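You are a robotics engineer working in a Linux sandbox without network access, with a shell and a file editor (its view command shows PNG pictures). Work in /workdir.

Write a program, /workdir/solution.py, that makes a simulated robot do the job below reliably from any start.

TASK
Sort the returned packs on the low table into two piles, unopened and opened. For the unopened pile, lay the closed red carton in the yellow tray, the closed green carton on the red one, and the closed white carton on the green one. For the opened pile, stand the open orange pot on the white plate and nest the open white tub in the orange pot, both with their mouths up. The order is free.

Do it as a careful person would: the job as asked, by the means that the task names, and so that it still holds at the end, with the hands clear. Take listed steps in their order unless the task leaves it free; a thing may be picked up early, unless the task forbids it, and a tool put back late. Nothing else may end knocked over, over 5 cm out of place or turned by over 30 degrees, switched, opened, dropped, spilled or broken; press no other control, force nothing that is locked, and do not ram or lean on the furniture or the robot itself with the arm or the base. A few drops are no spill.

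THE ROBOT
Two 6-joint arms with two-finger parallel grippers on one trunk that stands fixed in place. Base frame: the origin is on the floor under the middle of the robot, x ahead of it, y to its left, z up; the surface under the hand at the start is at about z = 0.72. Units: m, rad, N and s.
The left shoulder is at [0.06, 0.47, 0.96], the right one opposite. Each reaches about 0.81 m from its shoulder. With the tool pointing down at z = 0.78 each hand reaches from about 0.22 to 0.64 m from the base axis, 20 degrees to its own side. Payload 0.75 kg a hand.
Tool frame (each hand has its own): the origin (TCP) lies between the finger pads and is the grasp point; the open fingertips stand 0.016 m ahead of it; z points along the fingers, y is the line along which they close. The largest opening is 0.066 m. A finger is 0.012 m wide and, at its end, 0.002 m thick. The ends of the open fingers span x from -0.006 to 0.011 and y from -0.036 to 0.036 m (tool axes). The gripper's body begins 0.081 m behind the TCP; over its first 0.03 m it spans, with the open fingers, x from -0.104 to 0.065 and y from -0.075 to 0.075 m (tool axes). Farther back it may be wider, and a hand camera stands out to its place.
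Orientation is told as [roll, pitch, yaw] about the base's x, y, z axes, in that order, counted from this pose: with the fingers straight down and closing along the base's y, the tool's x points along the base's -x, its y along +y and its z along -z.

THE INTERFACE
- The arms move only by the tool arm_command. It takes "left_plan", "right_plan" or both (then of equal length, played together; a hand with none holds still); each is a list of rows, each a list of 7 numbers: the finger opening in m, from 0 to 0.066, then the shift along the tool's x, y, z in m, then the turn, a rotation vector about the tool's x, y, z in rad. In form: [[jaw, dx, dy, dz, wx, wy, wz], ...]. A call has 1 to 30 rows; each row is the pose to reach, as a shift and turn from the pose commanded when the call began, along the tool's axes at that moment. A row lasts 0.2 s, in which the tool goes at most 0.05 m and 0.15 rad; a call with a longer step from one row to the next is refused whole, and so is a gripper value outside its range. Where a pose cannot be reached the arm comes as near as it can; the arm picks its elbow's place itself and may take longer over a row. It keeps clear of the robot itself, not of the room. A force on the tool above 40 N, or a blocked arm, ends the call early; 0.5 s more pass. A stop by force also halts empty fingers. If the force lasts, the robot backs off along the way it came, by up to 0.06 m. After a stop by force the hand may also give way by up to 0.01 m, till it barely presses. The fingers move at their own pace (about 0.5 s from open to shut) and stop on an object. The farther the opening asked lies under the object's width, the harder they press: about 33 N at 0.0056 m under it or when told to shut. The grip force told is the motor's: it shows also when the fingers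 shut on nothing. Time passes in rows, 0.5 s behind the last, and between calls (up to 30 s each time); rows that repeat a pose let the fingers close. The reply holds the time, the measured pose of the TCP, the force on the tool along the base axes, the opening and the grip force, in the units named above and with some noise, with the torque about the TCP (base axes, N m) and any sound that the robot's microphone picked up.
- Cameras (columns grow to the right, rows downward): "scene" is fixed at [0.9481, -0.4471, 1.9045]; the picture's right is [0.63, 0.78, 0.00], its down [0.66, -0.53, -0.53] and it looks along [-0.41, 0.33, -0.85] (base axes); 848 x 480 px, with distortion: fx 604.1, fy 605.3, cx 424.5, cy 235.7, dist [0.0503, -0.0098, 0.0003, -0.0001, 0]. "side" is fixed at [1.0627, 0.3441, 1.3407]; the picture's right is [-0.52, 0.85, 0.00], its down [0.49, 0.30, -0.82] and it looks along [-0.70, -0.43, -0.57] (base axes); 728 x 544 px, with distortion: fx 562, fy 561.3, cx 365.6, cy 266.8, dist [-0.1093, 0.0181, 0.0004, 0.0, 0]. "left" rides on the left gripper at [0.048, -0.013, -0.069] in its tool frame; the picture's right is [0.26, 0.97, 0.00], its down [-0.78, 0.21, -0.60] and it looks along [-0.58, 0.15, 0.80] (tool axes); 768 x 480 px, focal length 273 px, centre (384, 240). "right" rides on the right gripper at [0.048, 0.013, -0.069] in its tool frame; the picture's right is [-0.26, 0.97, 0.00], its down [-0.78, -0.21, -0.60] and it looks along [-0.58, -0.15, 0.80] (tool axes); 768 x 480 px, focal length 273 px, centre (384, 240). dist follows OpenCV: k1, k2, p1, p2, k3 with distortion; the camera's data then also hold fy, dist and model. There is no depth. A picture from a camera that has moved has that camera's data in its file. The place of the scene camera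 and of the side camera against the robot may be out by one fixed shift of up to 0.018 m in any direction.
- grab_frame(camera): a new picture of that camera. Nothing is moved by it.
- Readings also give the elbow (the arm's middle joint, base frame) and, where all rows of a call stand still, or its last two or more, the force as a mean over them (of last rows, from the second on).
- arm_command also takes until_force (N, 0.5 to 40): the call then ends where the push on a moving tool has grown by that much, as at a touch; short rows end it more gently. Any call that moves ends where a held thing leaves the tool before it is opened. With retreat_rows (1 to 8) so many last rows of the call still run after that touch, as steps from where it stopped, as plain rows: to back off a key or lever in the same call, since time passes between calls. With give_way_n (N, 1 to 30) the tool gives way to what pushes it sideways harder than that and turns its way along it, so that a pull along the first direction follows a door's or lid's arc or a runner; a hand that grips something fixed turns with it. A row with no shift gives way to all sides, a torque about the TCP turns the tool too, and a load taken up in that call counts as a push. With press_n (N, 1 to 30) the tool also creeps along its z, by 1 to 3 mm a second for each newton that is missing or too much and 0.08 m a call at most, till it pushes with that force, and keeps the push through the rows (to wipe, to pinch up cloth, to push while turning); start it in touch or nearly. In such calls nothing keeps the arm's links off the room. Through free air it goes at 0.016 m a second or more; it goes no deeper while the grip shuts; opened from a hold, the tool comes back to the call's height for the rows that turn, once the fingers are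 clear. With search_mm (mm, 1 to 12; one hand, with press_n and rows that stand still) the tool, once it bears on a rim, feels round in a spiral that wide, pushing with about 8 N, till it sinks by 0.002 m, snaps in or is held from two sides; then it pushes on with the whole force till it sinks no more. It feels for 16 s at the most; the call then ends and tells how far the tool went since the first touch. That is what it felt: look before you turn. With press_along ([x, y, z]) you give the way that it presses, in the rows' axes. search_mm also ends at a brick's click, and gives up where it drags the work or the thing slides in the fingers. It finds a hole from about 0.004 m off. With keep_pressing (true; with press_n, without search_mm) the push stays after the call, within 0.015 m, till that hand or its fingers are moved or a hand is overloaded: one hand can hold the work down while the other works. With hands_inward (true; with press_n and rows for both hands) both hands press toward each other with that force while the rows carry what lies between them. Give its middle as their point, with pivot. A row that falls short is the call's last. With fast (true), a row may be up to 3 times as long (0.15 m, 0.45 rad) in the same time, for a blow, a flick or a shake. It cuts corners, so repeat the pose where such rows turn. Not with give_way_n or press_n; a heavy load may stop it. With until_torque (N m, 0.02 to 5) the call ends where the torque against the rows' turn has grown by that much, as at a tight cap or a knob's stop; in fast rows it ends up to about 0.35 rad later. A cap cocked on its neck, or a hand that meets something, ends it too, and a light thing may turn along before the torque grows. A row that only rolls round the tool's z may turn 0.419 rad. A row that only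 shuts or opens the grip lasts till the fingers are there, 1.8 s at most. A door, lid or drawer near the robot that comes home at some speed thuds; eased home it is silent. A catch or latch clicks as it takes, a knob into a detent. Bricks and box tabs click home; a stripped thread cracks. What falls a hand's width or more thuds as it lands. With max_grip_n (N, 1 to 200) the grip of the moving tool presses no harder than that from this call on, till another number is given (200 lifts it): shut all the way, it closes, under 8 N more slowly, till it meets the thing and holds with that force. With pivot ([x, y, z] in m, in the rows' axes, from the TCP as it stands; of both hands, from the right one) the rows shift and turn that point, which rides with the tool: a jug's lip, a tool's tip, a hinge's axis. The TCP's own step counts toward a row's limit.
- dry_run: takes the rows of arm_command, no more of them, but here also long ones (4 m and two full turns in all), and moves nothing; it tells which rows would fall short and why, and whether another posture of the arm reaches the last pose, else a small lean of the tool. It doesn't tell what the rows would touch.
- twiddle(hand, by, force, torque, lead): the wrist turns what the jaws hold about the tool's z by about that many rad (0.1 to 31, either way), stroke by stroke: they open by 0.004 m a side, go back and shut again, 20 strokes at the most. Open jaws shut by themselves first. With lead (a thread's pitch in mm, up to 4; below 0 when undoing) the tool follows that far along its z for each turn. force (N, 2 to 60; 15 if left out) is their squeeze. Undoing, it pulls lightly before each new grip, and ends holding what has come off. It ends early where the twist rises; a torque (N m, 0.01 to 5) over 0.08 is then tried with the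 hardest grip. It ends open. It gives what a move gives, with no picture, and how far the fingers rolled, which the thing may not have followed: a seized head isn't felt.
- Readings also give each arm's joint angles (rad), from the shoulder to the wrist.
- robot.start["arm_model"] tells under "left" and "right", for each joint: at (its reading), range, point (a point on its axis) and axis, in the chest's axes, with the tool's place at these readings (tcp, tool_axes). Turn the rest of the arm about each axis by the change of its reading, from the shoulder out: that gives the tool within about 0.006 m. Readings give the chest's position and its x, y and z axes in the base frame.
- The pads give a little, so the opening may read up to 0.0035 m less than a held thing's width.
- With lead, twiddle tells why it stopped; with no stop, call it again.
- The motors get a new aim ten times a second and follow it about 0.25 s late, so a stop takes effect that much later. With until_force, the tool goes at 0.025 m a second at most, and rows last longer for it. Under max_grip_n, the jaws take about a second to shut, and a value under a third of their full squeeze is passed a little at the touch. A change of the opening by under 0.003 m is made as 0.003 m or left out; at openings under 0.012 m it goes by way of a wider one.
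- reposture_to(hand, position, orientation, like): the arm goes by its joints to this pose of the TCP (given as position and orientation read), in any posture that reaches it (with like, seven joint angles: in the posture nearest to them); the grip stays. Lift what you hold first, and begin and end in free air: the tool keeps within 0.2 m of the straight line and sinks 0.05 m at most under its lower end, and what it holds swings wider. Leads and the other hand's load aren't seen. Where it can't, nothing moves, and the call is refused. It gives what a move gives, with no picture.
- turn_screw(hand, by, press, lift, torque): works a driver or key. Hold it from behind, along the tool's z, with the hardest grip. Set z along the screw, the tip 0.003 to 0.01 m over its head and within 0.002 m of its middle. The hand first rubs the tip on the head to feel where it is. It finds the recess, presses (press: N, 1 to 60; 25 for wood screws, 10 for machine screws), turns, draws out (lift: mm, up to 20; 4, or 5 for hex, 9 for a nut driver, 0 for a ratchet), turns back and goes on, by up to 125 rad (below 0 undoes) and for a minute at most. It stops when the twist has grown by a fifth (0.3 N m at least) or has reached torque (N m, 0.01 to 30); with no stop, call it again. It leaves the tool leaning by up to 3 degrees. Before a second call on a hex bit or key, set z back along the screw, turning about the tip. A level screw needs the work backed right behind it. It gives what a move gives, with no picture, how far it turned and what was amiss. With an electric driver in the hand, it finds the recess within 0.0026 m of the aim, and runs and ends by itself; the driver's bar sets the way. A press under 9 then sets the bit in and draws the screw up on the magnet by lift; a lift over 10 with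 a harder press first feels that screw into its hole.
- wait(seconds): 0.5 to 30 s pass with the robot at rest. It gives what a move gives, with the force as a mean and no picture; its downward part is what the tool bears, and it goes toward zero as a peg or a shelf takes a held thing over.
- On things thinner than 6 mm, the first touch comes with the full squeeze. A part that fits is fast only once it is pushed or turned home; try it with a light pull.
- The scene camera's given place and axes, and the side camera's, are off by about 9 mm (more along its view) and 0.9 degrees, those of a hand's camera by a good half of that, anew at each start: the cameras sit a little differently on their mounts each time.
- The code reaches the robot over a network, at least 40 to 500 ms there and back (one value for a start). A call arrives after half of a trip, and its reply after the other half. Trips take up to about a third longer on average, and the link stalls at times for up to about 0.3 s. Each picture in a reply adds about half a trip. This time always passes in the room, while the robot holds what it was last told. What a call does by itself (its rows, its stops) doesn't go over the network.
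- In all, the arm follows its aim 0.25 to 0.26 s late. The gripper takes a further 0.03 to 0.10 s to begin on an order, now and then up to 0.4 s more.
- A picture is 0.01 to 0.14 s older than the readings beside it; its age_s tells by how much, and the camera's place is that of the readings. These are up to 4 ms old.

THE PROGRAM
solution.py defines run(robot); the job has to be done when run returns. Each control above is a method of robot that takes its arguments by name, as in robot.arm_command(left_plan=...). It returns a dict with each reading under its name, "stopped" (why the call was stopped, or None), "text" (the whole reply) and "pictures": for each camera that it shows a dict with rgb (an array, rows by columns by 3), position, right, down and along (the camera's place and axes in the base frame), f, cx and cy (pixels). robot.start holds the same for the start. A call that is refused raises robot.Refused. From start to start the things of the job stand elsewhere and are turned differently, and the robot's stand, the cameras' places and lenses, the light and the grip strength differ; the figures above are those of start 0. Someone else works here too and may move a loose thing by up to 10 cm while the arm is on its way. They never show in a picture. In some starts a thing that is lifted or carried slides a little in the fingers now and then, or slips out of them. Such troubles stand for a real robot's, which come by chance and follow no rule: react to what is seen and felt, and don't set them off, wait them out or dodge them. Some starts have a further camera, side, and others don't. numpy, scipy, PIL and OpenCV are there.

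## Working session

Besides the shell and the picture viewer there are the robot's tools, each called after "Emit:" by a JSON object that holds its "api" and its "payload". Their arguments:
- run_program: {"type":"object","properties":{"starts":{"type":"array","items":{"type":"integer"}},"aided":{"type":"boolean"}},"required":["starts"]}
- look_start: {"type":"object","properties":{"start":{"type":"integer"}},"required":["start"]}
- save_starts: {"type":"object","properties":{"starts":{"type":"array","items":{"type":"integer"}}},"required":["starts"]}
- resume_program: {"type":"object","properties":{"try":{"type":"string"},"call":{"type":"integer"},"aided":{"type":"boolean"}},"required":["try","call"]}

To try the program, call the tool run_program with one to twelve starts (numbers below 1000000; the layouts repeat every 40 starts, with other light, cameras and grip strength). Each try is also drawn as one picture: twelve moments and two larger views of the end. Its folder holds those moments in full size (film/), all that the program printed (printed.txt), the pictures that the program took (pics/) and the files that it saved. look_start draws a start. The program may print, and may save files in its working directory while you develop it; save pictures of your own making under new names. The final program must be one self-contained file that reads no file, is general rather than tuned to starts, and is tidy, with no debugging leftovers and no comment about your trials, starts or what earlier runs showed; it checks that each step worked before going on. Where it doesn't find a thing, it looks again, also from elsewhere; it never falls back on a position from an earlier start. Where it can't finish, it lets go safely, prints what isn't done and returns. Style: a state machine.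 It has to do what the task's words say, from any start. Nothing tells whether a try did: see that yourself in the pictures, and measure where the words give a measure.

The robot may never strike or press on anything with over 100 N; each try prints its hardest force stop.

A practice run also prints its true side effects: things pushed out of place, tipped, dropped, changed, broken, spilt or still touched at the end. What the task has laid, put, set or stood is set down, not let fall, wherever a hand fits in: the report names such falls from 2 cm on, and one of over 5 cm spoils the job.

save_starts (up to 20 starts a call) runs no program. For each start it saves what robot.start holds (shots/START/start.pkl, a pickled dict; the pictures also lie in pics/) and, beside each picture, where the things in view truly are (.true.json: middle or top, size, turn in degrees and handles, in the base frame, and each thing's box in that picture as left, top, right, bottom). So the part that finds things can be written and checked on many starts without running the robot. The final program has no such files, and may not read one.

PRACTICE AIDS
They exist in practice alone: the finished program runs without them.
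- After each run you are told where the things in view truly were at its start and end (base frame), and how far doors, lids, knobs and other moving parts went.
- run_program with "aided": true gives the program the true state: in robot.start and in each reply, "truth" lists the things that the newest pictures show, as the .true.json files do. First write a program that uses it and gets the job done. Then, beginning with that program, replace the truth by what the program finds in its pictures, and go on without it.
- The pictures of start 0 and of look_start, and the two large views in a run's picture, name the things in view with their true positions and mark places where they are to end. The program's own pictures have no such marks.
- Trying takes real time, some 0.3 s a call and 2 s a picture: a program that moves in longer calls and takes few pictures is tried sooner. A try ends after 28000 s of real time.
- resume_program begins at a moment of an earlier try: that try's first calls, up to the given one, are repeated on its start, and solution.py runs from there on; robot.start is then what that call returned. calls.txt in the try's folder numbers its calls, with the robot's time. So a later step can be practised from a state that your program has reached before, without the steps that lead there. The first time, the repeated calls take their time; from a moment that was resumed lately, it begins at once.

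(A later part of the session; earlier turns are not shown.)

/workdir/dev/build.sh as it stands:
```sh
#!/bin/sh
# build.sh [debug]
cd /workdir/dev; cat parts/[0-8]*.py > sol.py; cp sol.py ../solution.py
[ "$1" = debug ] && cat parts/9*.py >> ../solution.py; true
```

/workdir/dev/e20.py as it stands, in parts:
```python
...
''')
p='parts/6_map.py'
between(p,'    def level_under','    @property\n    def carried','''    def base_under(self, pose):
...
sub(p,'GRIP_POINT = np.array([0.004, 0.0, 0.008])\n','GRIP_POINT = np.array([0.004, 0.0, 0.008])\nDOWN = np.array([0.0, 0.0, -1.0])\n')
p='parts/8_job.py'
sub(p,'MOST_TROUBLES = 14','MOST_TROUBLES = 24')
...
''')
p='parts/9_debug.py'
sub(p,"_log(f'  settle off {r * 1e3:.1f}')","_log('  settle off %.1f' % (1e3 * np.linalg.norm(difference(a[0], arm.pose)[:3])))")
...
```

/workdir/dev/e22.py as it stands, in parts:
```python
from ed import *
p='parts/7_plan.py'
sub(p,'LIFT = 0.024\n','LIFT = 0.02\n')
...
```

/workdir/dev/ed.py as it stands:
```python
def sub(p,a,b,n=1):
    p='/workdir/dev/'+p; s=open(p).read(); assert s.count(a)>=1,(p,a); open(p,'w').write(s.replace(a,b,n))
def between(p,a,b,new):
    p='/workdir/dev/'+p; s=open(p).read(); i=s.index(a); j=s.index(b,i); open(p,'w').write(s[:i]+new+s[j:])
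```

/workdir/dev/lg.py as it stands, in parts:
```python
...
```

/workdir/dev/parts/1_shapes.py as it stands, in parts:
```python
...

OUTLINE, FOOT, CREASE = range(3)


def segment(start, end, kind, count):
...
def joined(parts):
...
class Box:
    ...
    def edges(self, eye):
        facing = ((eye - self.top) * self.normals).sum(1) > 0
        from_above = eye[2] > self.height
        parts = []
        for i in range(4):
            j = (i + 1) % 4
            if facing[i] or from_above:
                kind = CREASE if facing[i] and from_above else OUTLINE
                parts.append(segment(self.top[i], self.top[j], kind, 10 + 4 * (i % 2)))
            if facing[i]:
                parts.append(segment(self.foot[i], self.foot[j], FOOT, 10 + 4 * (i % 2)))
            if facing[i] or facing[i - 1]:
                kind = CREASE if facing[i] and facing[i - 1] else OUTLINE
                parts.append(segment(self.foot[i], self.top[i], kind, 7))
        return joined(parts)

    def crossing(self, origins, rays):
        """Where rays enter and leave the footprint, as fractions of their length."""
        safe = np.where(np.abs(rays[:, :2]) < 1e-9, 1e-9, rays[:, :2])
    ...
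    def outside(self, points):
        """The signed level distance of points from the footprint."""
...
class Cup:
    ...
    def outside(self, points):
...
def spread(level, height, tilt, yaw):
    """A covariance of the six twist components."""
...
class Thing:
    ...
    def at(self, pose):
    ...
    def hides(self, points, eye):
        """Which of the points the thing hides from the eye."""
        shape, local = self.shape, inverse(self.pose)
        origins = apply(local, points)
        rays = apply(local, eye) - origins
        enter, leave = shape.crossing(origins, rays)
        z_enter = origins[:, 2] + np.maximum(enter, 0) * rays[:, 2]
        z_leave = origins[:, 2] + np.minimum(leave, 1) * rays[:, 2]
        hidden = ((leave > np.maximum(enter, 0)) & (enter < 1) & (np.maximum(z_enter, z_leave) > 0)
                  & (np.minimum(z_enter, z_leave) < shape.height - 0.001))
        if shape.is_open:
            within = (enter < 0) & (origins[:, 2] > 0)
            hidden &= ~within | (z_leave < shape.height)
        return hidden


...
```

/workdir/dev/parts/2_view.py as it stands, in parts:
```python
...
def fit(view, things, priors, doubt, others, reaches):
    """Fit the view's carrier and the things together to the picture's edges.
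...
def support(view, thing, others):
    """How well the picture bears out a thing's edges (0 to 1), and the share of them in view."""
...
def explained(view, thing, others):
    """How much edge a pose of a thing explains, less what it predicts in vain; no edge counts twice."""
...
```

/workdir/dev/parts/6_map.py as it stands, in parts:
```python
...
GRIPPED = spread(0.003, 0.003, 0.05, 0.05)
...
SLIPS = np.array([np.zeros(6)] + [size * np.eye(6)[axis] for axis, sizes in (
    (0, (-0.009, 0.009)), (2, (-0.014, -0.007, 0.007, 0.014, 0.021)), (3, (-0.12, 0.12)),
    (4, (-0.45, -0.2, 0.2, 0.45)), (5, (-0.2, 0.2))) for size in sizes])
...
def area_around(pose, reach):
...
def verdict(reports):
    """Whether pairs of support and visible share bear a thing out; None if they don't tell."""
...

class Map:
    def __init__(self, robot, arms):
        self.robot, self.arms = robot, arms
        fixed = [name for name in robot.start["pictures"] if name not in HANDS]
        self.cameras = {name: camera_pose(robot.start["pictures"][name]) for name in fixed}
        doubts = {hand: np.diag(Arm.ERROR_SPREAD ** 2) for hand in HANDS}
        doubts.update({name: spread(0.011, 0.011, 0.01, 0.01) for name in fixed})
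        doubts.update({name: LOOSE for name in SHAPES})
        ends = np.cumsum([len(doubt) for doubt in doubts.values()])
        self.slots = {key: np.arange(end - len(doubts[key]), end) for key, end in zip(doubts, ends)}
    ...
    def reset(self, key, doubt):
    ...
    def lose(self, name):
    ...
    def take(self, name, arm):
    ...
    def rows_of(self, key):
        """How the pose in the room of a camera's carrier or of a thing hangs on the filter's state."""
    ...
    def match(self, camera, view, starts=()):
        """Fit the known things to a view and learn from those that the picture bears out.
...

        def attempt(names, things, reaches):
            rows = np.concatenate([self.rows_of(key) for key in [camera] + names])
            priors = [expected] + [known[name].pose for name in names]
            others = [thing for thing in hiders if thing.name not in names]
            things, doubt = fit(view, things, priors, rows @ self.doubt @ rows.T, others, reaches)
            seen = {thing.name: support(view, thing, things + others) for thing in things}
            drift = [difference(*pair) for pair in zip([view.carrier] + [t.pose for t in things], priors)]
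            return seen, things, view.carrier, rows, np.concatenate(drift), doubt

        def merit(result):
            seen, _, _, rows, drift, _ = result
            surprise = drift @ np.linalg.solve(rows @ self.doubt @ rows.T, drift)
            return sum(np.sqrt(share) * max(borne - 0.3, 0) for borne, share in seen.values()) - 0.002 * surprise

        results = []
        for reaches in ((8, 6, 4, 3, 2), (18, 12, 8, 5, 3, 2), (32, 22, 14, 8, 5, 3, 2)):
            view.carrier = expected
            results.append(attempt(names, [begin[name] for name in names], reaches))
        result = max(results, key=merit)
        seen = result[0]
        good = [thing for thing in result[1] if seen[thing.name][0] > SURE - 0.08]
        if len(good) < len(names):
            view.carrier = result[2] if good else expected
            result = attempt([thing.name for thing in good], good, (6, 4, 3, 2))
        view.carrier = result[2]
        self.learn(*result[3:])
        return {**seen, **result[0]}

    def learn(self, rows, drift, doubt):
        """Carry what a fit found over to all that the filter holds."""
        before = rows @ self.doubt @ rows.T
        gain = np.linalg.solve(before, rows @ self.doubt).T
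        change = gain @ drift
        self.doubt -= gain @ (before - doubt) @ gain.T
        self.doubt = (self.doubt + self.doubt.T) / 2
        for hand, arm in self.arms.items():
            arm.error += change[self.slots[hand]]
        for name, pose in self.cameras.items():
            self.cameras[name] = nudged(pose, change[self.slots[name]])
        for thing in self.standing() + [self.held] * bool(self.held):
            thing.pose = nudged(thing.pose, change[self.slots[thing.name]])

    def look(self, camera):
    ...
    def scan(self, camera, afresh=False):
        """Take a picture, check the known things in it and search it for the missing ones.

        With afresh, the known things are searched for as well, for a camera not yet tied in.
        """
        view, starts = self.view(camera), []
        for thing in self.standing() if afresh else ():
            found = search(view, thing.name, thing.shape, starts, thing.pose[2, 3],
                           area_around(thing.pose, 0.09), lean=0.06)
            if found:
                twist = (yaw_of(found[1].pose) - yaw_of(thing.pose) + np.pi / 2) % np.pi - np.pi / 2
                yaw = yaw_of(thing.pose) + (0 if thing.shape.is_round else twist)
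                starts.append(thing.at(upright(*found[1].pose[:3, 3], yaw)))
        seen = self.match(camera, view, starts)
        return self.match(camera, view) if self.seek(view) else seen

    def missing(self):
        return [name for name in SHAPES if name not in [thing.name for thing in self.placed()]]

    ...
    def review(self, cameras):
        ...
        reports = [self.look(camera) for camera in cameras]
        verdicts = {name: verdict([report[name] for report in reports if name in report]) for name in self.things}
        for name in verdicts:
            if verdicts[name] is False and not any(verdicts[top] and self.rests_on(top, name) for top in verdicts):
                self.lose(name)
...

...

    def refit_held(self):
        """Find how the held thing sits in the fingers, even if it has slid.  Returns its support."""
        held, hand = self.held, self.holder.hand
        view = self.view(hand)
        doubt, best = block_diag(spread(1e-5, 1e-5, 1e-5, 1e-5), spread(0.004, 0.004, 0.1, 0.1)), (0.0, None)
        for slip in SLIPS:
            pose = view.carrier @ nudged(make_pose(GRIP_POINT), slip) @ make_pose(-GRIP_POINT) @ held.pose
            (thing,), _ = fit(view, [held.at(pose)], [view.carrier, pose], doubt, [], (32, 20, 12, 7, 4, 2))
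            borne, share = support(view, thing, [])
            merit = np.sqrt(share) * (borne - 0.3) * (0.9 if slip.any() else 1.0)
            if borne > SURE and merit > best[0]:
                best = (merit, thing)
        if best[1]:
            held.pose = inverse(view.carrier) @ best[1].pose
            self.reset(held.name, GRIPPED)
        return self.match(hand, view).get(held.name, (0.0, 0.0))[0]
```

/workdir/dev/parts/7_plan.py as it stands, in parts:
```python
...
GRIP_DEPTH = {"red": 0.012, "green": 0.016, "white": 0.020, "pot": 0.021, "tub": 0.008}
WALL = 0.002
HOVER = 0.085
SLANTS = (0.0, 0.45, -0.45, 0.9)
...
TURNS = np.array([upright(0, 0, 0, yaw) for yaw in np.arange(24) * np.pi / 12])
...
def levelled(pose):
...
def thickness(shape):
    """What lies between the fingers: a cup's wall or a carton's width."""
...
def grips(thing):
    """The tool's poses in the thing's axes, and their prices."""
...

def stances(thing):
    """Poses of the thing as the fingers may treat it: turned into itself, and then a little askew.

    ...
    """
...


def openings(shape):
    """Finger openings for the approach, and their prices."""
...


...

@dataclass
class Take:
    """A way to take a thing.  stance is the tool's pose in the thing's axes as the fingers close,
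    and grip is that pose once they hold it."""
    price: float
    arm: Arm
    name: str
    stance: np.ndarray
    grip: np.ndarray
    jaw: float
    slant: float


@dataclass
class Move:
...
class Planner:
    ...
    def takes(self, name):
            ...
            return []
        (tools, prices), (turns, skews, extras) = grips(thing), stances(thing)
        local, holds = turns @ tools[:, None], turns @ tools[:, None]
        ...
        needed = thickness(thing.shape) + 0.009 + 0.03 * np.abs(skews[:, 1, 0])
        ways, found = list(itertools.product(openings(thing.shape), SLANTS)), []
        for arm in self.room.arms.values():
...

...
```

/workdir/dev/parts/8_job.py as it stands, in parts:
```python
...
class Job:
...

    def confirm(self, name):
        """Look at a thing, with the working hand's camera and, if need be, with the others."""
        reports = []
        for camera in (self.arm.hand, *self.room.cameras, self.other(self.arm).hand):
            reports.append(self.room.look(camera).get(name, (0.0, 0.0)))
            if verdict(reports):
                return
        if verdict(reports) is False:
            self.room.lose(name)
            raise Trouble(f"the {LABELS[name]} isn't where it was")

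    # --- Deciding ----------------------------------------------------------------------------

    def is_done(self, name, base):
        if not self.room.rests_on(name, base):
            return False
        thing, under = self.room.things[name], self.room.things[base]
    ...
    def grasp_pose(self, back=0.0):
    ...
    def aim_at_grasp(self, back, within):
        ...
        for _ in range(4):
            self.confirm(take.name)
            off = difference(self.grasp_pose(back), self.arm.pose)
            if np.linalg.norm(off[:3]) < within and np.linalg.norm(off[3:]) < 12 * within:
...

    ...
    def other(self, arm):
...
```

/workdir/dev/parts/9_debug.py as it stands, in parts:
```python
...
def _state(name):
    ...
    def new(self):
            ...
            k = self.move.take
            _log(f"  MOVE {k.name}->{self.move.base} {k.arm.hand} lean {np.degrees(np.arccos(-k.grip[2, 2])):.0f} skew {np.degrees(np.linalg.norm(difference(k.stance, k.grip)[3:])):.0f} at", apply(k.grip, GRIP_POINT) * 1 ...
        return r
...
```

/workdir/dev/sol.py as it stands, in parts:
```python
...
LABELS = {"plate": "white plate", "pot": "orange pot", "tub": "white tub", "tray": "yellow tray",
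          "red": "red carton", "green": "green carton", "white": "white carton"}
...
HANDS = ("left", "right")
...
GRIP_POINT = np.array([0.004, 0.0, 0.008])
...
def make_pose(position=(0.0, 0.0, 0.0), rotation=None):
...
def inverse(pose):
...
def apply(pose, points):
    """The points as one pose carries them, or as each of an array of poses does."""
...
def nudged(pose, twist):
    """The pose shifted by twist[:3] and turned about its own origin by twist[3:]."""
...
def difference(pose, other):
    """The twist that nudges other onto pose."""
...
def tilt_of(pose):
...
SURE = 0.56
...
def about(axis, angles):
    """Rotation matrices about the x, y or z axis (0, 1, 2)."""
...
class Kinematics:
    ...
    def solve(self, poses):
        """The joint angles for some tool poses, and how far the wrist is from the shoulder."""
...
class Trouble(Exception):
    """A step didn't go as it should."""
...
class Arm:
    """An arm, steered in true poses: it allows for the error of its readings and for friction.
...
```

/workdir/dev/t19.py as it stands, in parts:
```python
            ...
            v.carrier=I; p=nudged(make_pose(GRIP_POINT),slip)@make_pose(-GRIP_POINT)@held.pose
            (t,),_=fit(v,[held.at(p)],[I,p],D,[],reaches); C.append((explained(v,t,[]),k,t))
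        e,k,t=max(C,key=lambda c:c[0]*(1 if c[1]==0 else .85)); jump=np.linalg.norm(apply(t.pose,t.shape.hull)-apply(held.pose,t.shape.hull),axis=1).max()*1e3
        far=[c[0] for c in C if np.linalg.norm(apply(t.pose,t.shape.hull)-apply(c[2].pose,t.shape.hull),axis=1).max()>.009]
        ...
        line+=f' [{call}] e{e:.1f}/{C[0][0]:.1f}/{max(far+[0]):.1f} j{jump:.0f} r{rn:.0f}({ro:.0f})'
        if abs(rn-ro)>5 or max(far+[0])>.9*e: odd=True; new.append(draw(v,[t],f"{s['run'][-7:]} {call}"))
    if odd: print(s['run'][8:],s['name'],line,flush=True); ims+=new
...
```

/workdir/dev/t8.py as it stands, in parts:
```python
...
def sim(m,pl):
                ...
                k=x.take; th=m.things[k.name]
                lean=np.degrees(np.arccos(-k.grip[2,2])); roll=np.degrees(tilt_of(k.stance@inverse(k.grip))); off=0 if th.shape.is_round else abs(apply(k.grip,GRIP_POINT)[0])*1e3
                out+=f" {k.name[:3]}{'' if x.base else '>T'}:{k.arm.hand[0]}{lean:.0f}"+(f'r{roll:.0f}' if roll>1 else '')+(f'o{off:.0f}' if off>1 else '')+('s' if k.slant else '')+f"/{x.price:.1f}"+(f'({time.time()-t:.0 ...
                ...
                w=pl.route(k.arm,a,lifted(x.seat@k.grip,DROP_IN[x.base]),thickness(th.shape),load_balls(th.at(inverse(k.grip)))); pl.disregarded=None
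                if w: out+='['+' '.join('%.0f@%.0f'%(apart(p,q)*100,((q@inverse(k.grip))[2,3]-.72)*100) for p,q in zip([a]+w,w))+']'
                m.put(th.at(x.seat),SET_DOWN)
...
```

View /tmp/m.png

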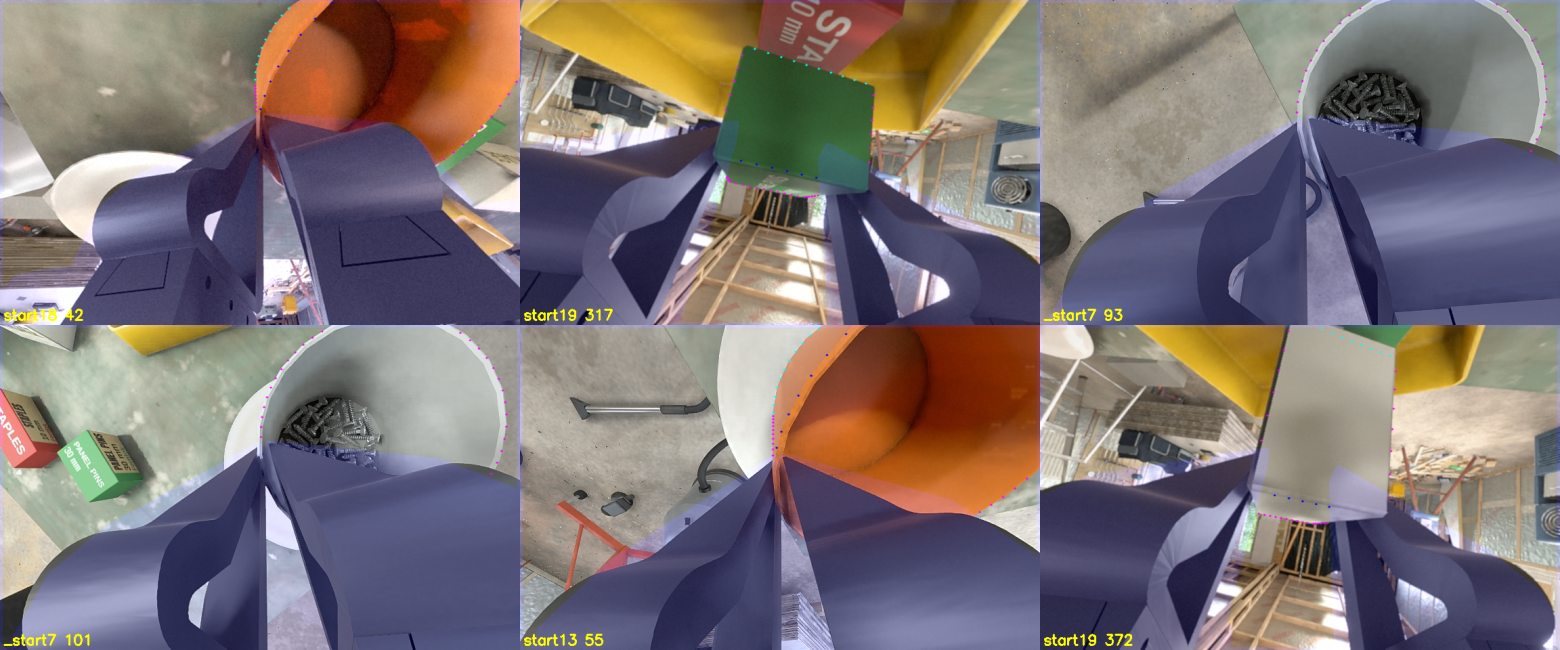

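```bash
cd /workdir/dev; cat > e24.py <<'E'
from ed import *
p='parts/1_shapes.py'
sub(p,'''OUTLINE, FOOT, CREASE = range(3)
''','''OUTLINE, FOOT, CREASE = range(3)
WALL = 0.002
''')
sub(p,'''        return joined(parts)

    def crossing(self, origins, rays):
        a = ''','''        if self.seat < 0.01 and self.height < eye[2] < 0.25:
            floor = ring * (self.foot_radius - WALL) + [0, 0, self.seat]
            mouth = floor + (eye - floor) * (self.height - self.seat) / (eye[2] - self.seat)
            seen = self.outside(mouth) < -2 * WALL
            parts.append((floor[seen], along[seen], np.full(seen.sum(), CREASE)))
        return joined(parts)

    def crossing(self, origins, rays):
        a = ''')
sub(p,'(origins[:, 2] > 0)\n','(origins[:, 2] > shape.seat / 2)\n')
sub('parts/7_plan.py','WALL = 0.002\n','')
p='parts/6_map.py'
between(p,'    def refit_held','XXXX' if False else '        return self.match(hand, view).get','''    def refit_held(self):
        """Find how the held thing sits in the fingers, even if it has slid.  Returns its support."""
        held, hand = self.held, self.holder.hand
        view = self.view(hand)
        tool, doubt = view.carrier, block_diag(spread(1e-5, 1e-5, 1e-5, 1e-5), spread(0.004, 0.004, 0.1, 0.1))

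        def attempt(slip, reaches):
            pose = tool @ nudged(make_pose(GRIP_POINT), slip) @ make_pose(-GRIP_POINT) @ held.pose
            (thing,), _ = fit(view, [held.at(pose)], [tool, pose], doubt, [], reaches)
            slid = np.linalg.norm(apply(thing.pose - tool @ held.pose, held.shape.hull), axis=1).max()
            return explained(view, thing, []) - 150 * slid, thing

        results = [attempt(SLIPS[0], (5, 4, 3, 2))] + [attempt(slip, (32, 20, 12, 7, 4, 2)) for slip in SLIPS]
        merit, thing = max(results, key=lambda result: result[0])
        if merit > 0:
            held.pose = inverse(tool) @ thing.pose
            self.reset(held.name, GRIPPED)
''')
between(p,'        def attempt(names, things, reaches):','    def learn','''        def attempt(names, things, reaches):
            rows = np.concatenate([self.rows_of(key) for key in [camera] + names])
            priors, before = [expected] + [known[name].pose for name in names], rows @ self.doubt @ rows.T
            others = [thing for thing in hiders if thing.name not in names]
            things, after = fit(view, things, priors, before, others, reaches)
            seen = {thing.name: support(view, thing, things + others) for thing in things}
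            drift = np.concatenate([difference(*pair) for pair in
                                    zip([view.carrier] + [thing.pose for thing in things], priors)])
            merit = (sum(max(explained(view, thing, things + others), 0) for thing in things)
                     - 0.05 * drift @ np.linalg.solve(before, drift))
            return Match(merit, seen, things, view.carrier, rows, drift, after)

        results = []
        for reaches in ((8, 6, 4, 3, 2), (18, 12, 8, 5, 3, 2), (32, 22, 14, 8, 5, 3, 2)):
            view.carrier = expected
            results.append(attempt(names, [begin[name] for name in names], reaches))
        first = final = max(results, key=lambda result: result.merit)
        good = [thing for thing in first.things if first.seen[thing.name][0] > SURE - 0.08]
        if len(good) < len(names):
            view.carrier = first.carrier if good else expected
            final = attempt([thing.name for thing in good], good, (6, 4, 3, 2))
        view.carrier = final.carrier
        self.learn(final.rows, final.drift, final.doubt)
        return {**first.seen, **final.seen}

''')
sub(p,'''class Map:
''','''@dataclass
class Match:
    """A fit of things to a view, and what the filter can learn from it."""
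    merit: float
    seen: dict
    things: list
    carrier: np.ndarray
    rows: np.ndarray
    drift: np.ndarray
    doubt: np.ndarray


class Map:
''')
sub(p,'''    def missing(self):''','''    def regain(self, hand):
        """Tie a hand's camera in anew, when it doesn't see what the other cameras see."""
        self.reset(hand, np.diag(Arm.ERROR_SPREAD ** 2))
        return self.scan(hand, afresh=True)

    def missing(self):''')
sub(p,'''        for name in verdicts:
            if verdicts[name] is False and not any''','''        for camera, report in zip(cameras, reports):
            own = [verdict([report[name]]) for name in report if verdicts.get(name)]
            if camera in HANDS and own.count(False) > 1 + 2 * own.count(True):
                self.regain(camera)
        for name in verdicts:
            if verdicts[name] is False and not any''')
sub(p,'area_around(thing.pose, 0.09), lean=0.06)','area_around(thing.pose, 0.11), lean=0.06)')
p='parts/8_job.py'
between(p,'    def confirm','    # --- Deciding','''    def confirm(self, name):
        """Look at a thing with the working hand's camera and, if need be, with the others.

        Returns the support that the working hand's camera gave it.
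        """
        reports = []
        for camera in (self.arm.hand, *self.room.cameras, self.other(self.arm).hand):
            reports.append(self.room.look(camera).get(name, (0.0, 0.0)))
            if verdict(reports):
                break
        if verdict(reports) is False:
            self.room.lose(name)
            raise Trouble(f"the {LABELS[name]} isn't where it was")
        return reports[0][0]

''')
sub(p,'''            self.confirm(take.name)
            off = difference(self.grasp_pose(back)''','''            if self.confirm(take.name) < 0.25 and back:
                if self.room.regain(self.arm.hand).get(take.name, (0.0, 0.0))[0] < 0.25:
                    raise Trouble(f"the hand's camera doesn't see the {LABELS[take.name]}")
            off = difference(self.grasp_pose(back)''')
sub('t19.py',"C.append((explained(v,t,[]),k,t))","C.append((explained(v,t,[])-150*np.linalg.norm(apply(t.pose-held.pose,t.shape.hull),axis=1).max(),k,t))")
sub('t19.py',"c[0]*(1 if c[1]==0 else .85)","c[0]")
sub('t19.py',"if abs(rn-ro)>5 or max(far+[0])>.9*e:","if rn>4 or max(far+[0])>e-1.5:")
E
python e24.py; ./build.sh debug; export OMP_NUM_THREADS=1 OPENBLAS_NUM_THREADS=1; (timeout 470 python t19.py 0 > /tmp/a.txt 2>&1 & timeout 470 python t19.py 1 > /tmp/b.txt 2>&1; wait; cat /tmp/a.txt /tmp/b.txt | cut -c1-200)
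```

```text
008_start1 white  [258] e9.9/7.5/2.7 j6 r5(5) [262] e11.0/9.3/2.6 j1 r4(5)
008_start29 green  [278] e11.4/5.5/6.9 j5 r7(7)
008_start29 white  [360] e7.2/3.1/1.0 j8 r6(6) [367] e6.9/6.8/3.4 j1 r6(5) [370] e7.6/7.6/1.2 j3 r3(3) [373] e7.0/7.0/1.9 j0 r3(2)
008_start4 white  [328] e7.6/2.6/2.6 j7 r6(6) [333] e7.8/5.5/1.3 j2 r4(3) [337] e6.5/5.6/1.7 j2 r3(3)
008_start7 pot  [42] e4.1/0.9/0.9 j11 r6(5) [49] e5.3/4.8/1.3 j1 r5(5)
008_start9 pot  [43] e8.9/-2.2/7.3 j6 r2(2) [49] e8.3/3.2/1.0 j6 r5(4) [53] e9.8/9.8/4.1 j1 r4(4)
009_start11 pot  [45] e-2.0/-2.9/0.0 j14 r8(22) [50] e0.4/-0.2/0.4 j11 r9(26) [52] e1.4/1.2/1.1 j2 r9(27)
009_start12 red  [174] e11.1/8.5/8.6 j5 r7(4) [183] e12.2/12.1/6.6 j2 r7(7) [186] e11.9/11.8/6.8 j1 r7(6)
009_start14 pot  [60] e9.4/-0.6/0.0 j10 r4(3) [67] e10.8/10.1/0.2 j1 r4(3)
009_start21 tub  [92] e9.9/2.1/8.4 j6 r3(2) [99] e10.5/10.5/0.6 j2 r3(2) [102] e10.8/10.8/1.0 j0 r3(2)
008_start1 white  [299] e5.9/4.3/0.0 j5 r6(7) [306] e10.1/8.4/0.6 j2 r5(7)
008_start29 tub  [91] e9.8/0.6/8.4 j5 r1(0) [99] e9.0/2.1/1.8 j7 r1(2)
008_start6 pot  [42] e1.5/0.3/0.6 j8 r2(1) [49] e1.5/1.5/0.0 j1 r1(8) [53] e1.8/1.8/0.0 j2 r1(8) [57] e2.3/2.2/0.0 j3 r2(8)
008_start7 tub  [93] e5.8/4.0/5.8 j5 r1(2) [101] e5.5/5.5/1.9 j1 r0(2)
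008_start9 red  [213] e11.1/11.1/3.2 j2 r1(1) [220] e10.9/4.8/5.1 j9 r6(6) [223] e12.1/12.1/3.3 j1 r7(7)
009_start11 pot  [93] e7.1/1.6/1.6 j7 r4(3) [99] e8.5/8.5/3.6 j1 r4(4)
009_start18 tub  [91] e8.3/8.1/7.6 j7 r3(3) [98] e8.7/7.4/6.2 j2 r2(2)
009_start21 red  [156] e9.8/2.1/6.9 j9 r9(10) [159] e11.4/11.4/0.0 j1 r10(10)
```

```bash
cd /workdir/dev; python lg.py 007_start29 | grep -v "^\[..\] " | sed 's/find [a-z]* ([^)]*)[^)]*)//g; s/find [a-z]* None//g' | cut -c1-220; python lg.py 00 2>/dev/null | grep -v "skew 0" | grep skew | cut -c1-150
```

```text
== 007_start29

[150] red->None left lean 25 skew 0 at [15.3 0. 18. ] p1.7/7.7 | LOSE red !![161]"the red carton isn't where it was") 
[169] red->None left lean 10 skew 0 at [15.3 0. 18. ] p1.3/8.1 | f0.0 g444 h0.99(-1,0,-2;2) h0.96(-0,0,-1;2) f0.0
[220] red->tray left lean 35 skew 0 at [15.3 -0. 18. ] p1.1/5.3 | f0.0 g444 h0.89(2,0,-1;0) h0.92(2,0,-1;1) h0.84(2,1,-1;1) f0.0
[281] green->None left lean 0 skew 7 at [ 0. 0. 24.] p1.6/3.8 | f0.0 g506 h0.94(-1,2,1;7) h0.90(-0,2,1;6) f0.0
[325] green->red left lean 35 skew 0 at [ 0. 0. 24.] p0.8/1.3 | f0.0 g492 h0.81(0,1,-2;1) REPLY !![349]'the left arm stopped: stopped in row 9 (left hand): the he LOSE green LOSE white  
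[357] green->None right lean 30 skew 0 at [-8.5 0. 54. ] p1.4/3.4 | f0.0 g393 h0.99(3,-0,3;0) h0.98(3,-0,3;1) h0.98(3,-0,3;1) f0.0
[409] green->red left lean 35 skew 0 at [ 0. 0. 54.] p0.7/1.0 | f0.0 g393 h0.79(1,1,-1;1) REPLY !![431]'the left arm stopped: stopped in row 7 (left hand): the he LOSE green 
[440] green->red left lean 40 skew 0 at [ 0. -0. 54.] p0.9/1.0 | f0.0 g393 h0.75(-2,0,1;1) REPLY !![464]'the left arm stopped: stopped in row 7 (left hand): the he LOSE green 
[472] green->red left lean 35 skew 0 at [ 0. 0. 54.] p0.8/1.1 | f0.0 g393 h0.82(2,0,-0;2) h0.79(0,0,0;2) h0.85(2,0,3;1) h0.83(1,0,4;2) f0.0
[534] white->green left lean 30 skew 7 at [13.6 -0. 40. ] p2.2/2.6 | f0.0 g398 h0.82(1,-0,0;5) h0.82(0,-0,0;5) h0.66(-0,-1,-0;5) f0.0
```

```bash
cd /workdir/dev; cat > e25.py <<'E'
from ed import *
p='parts/7_plan.py'
between(p,'def stances(thing)','def openings','''def swivelled(poses, rotations):
    """Tool poses turned about their grip points."""
    result = poses.copy()
    result[..., :3, :3] = rotations @ poses[..., :3, :3]
    result[..., :3, 3] += (poses[..., :3, :3] - result[..., :3, :3]) @ GRIP_POINT
    return result


def stances(thing):
    """Ways to vary a grip: turns of the thing into itself, rolls and yaws of the tool, and prices.

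    A carton keeps its roll in the fingers, but its yaw goes as they close.
    """
    if thing.shape.is_round:
        return TURNS, *np.zeros((3, len(TURNS)))
    skews = [(roll, 0.0) for roll in (0, -0.12, 0.12, -0.24, 0.24)]
    skews += itertools.product((-0.2, 0.0, 0.2), (-0.3, 0.3))
    return map(np.array, zip(*[(spin, roll, yaw, 4 * abs(roll) + 16 * roll ** 2 + 8 * abs(yaw))
                               for spin in TURNS[::12] for roll, yaw in skews]))


''')
between(p,'        (tools, prices), (turns, skews, extras)','        ways, found = ','''        (tools, prices), (turns, rolls, yaws, extras) = grips(thing), stances(thing)
        holds = swivelled(turns @ tools[:, None], about(0, rolls))
        holds[..., 2, 3] += 0.01 * np.abs(rolls)
        local = swivelled(holds, about(2, yaws))
        poses = (levelled(thing.pose) @ local).reshape(-1, 4, 4)
        needed = thickness(thing.shape) + 0.009 + 0.03 * np.abs(yaws)
''')
sub('parts/9_debug.py',"skew {np.degrees(np.linalg.norm(difference(k.stance, k.grip)[3:])):.0f} at","skew {np.degrees(np.linalg.norm(difference(k.stance, k.grip)[3:]) + abs(k.grip[2, 1]) * (k.name not in 'pot tub')):.0f} at")
sub('t8.py',"roll=np.degrees(tilt_of(k.stance@inverse(k.grip)))","roll=0 if th.shape.is_round else np.degrees(abs(k.grip[2,1]))")
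sub('t8.py',"                if w: out+=","                if 0: out+=")
E
python e25.py; ./build.sh debug; export OMP_NUM_THREADS=1 OPENBLAS_NUM_THREADS=1; (timeout 570 python t8.py "[0,3,5,29,28,1,32]" > /tmp/a.txt 2>&1 &  timeout 570 python t8.py "[15,17,30,4,21,19,38]" > /tmp/b.txt 2>&1; wait); cat /tmp/a.txt /tmp/b.txt
```

```text
0  pot:r35/1.0 tub:r35/1.1 red:l42r14o15s/7.9(23s) gre:l40/1.6 whi:l40/1.6
3  pot:r30/0.8 tub:r35/0.9 red:l35/5.7(22s) gre:l30/1.7 whi:l36r7/2.1
5  pot:r16/0.3(14s) tub:r20/0.4 red:l20o31/9.7(17s) gre:l30/1.4 whi:l25/1.8
29  pot:r25/0.6 tub:r30/0.7 red:l31r7o15/8.0(12s) gre>T:l7r7/4.3 gre:l40/1.6 whi>T:l5/3.0 whi:l45/1.5
28  pot:r20/0.4 tub:r25/0.6 red:l30o15/6.0(15s) gre:l35/2.0 whi:l40/1.4
1  pot:r16/0.2 tub:r20/0.4 red:l25/3.7 gre:l30/0.9 whi:l26r7/2.1
32  pot:r25/0.7 tub:r30/0.8 red:l26r7o15s/5.3(18s) gre:l35/1.3(9s) whi>T:l10/2.5 whi:l40/1.1
15  pot:r30/0.7 tub:r35/0.9 red>T:l0/9.2(16s) red:l30o31/8.0(21s) gre:l35o12/2.1 whi:l45r7/2.4
17  pot:l4/0.0 tub:l15/0.4 red:r27r11s/6.5(15s) gre:l25/0.4 whi:l40/1.3
30  pot:r25/0.5 tub:r25/0.7 red>T:l10/7.5(22s) red:l35o15/6.3(25s) gre:l30o12/1.9 whi>T:l10/2.8 whi:l40/1.2
4  pot:r30/0.8 tub:r35/0.9 red:l35o15/6.0(19s) gre:l40/2.2 whi:l35s/3.1
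21  pot:r7/0.1 tub:r10/0.3 red:l24r14/4.3(13s) gre:l20o12/2.6 whi:l26r7/1.8
19  pot:r30/0.9 tub:r35/1.0 red:l35/6.4(21s) gre:l36r7s/3.3 whi:l40/1.4
38  pot:r7/0.1 tub:l30/0.7 red:r15/0.8 whi>T:r12r7/3.4 gre:r35/1.3 whi:r5/0.1
```

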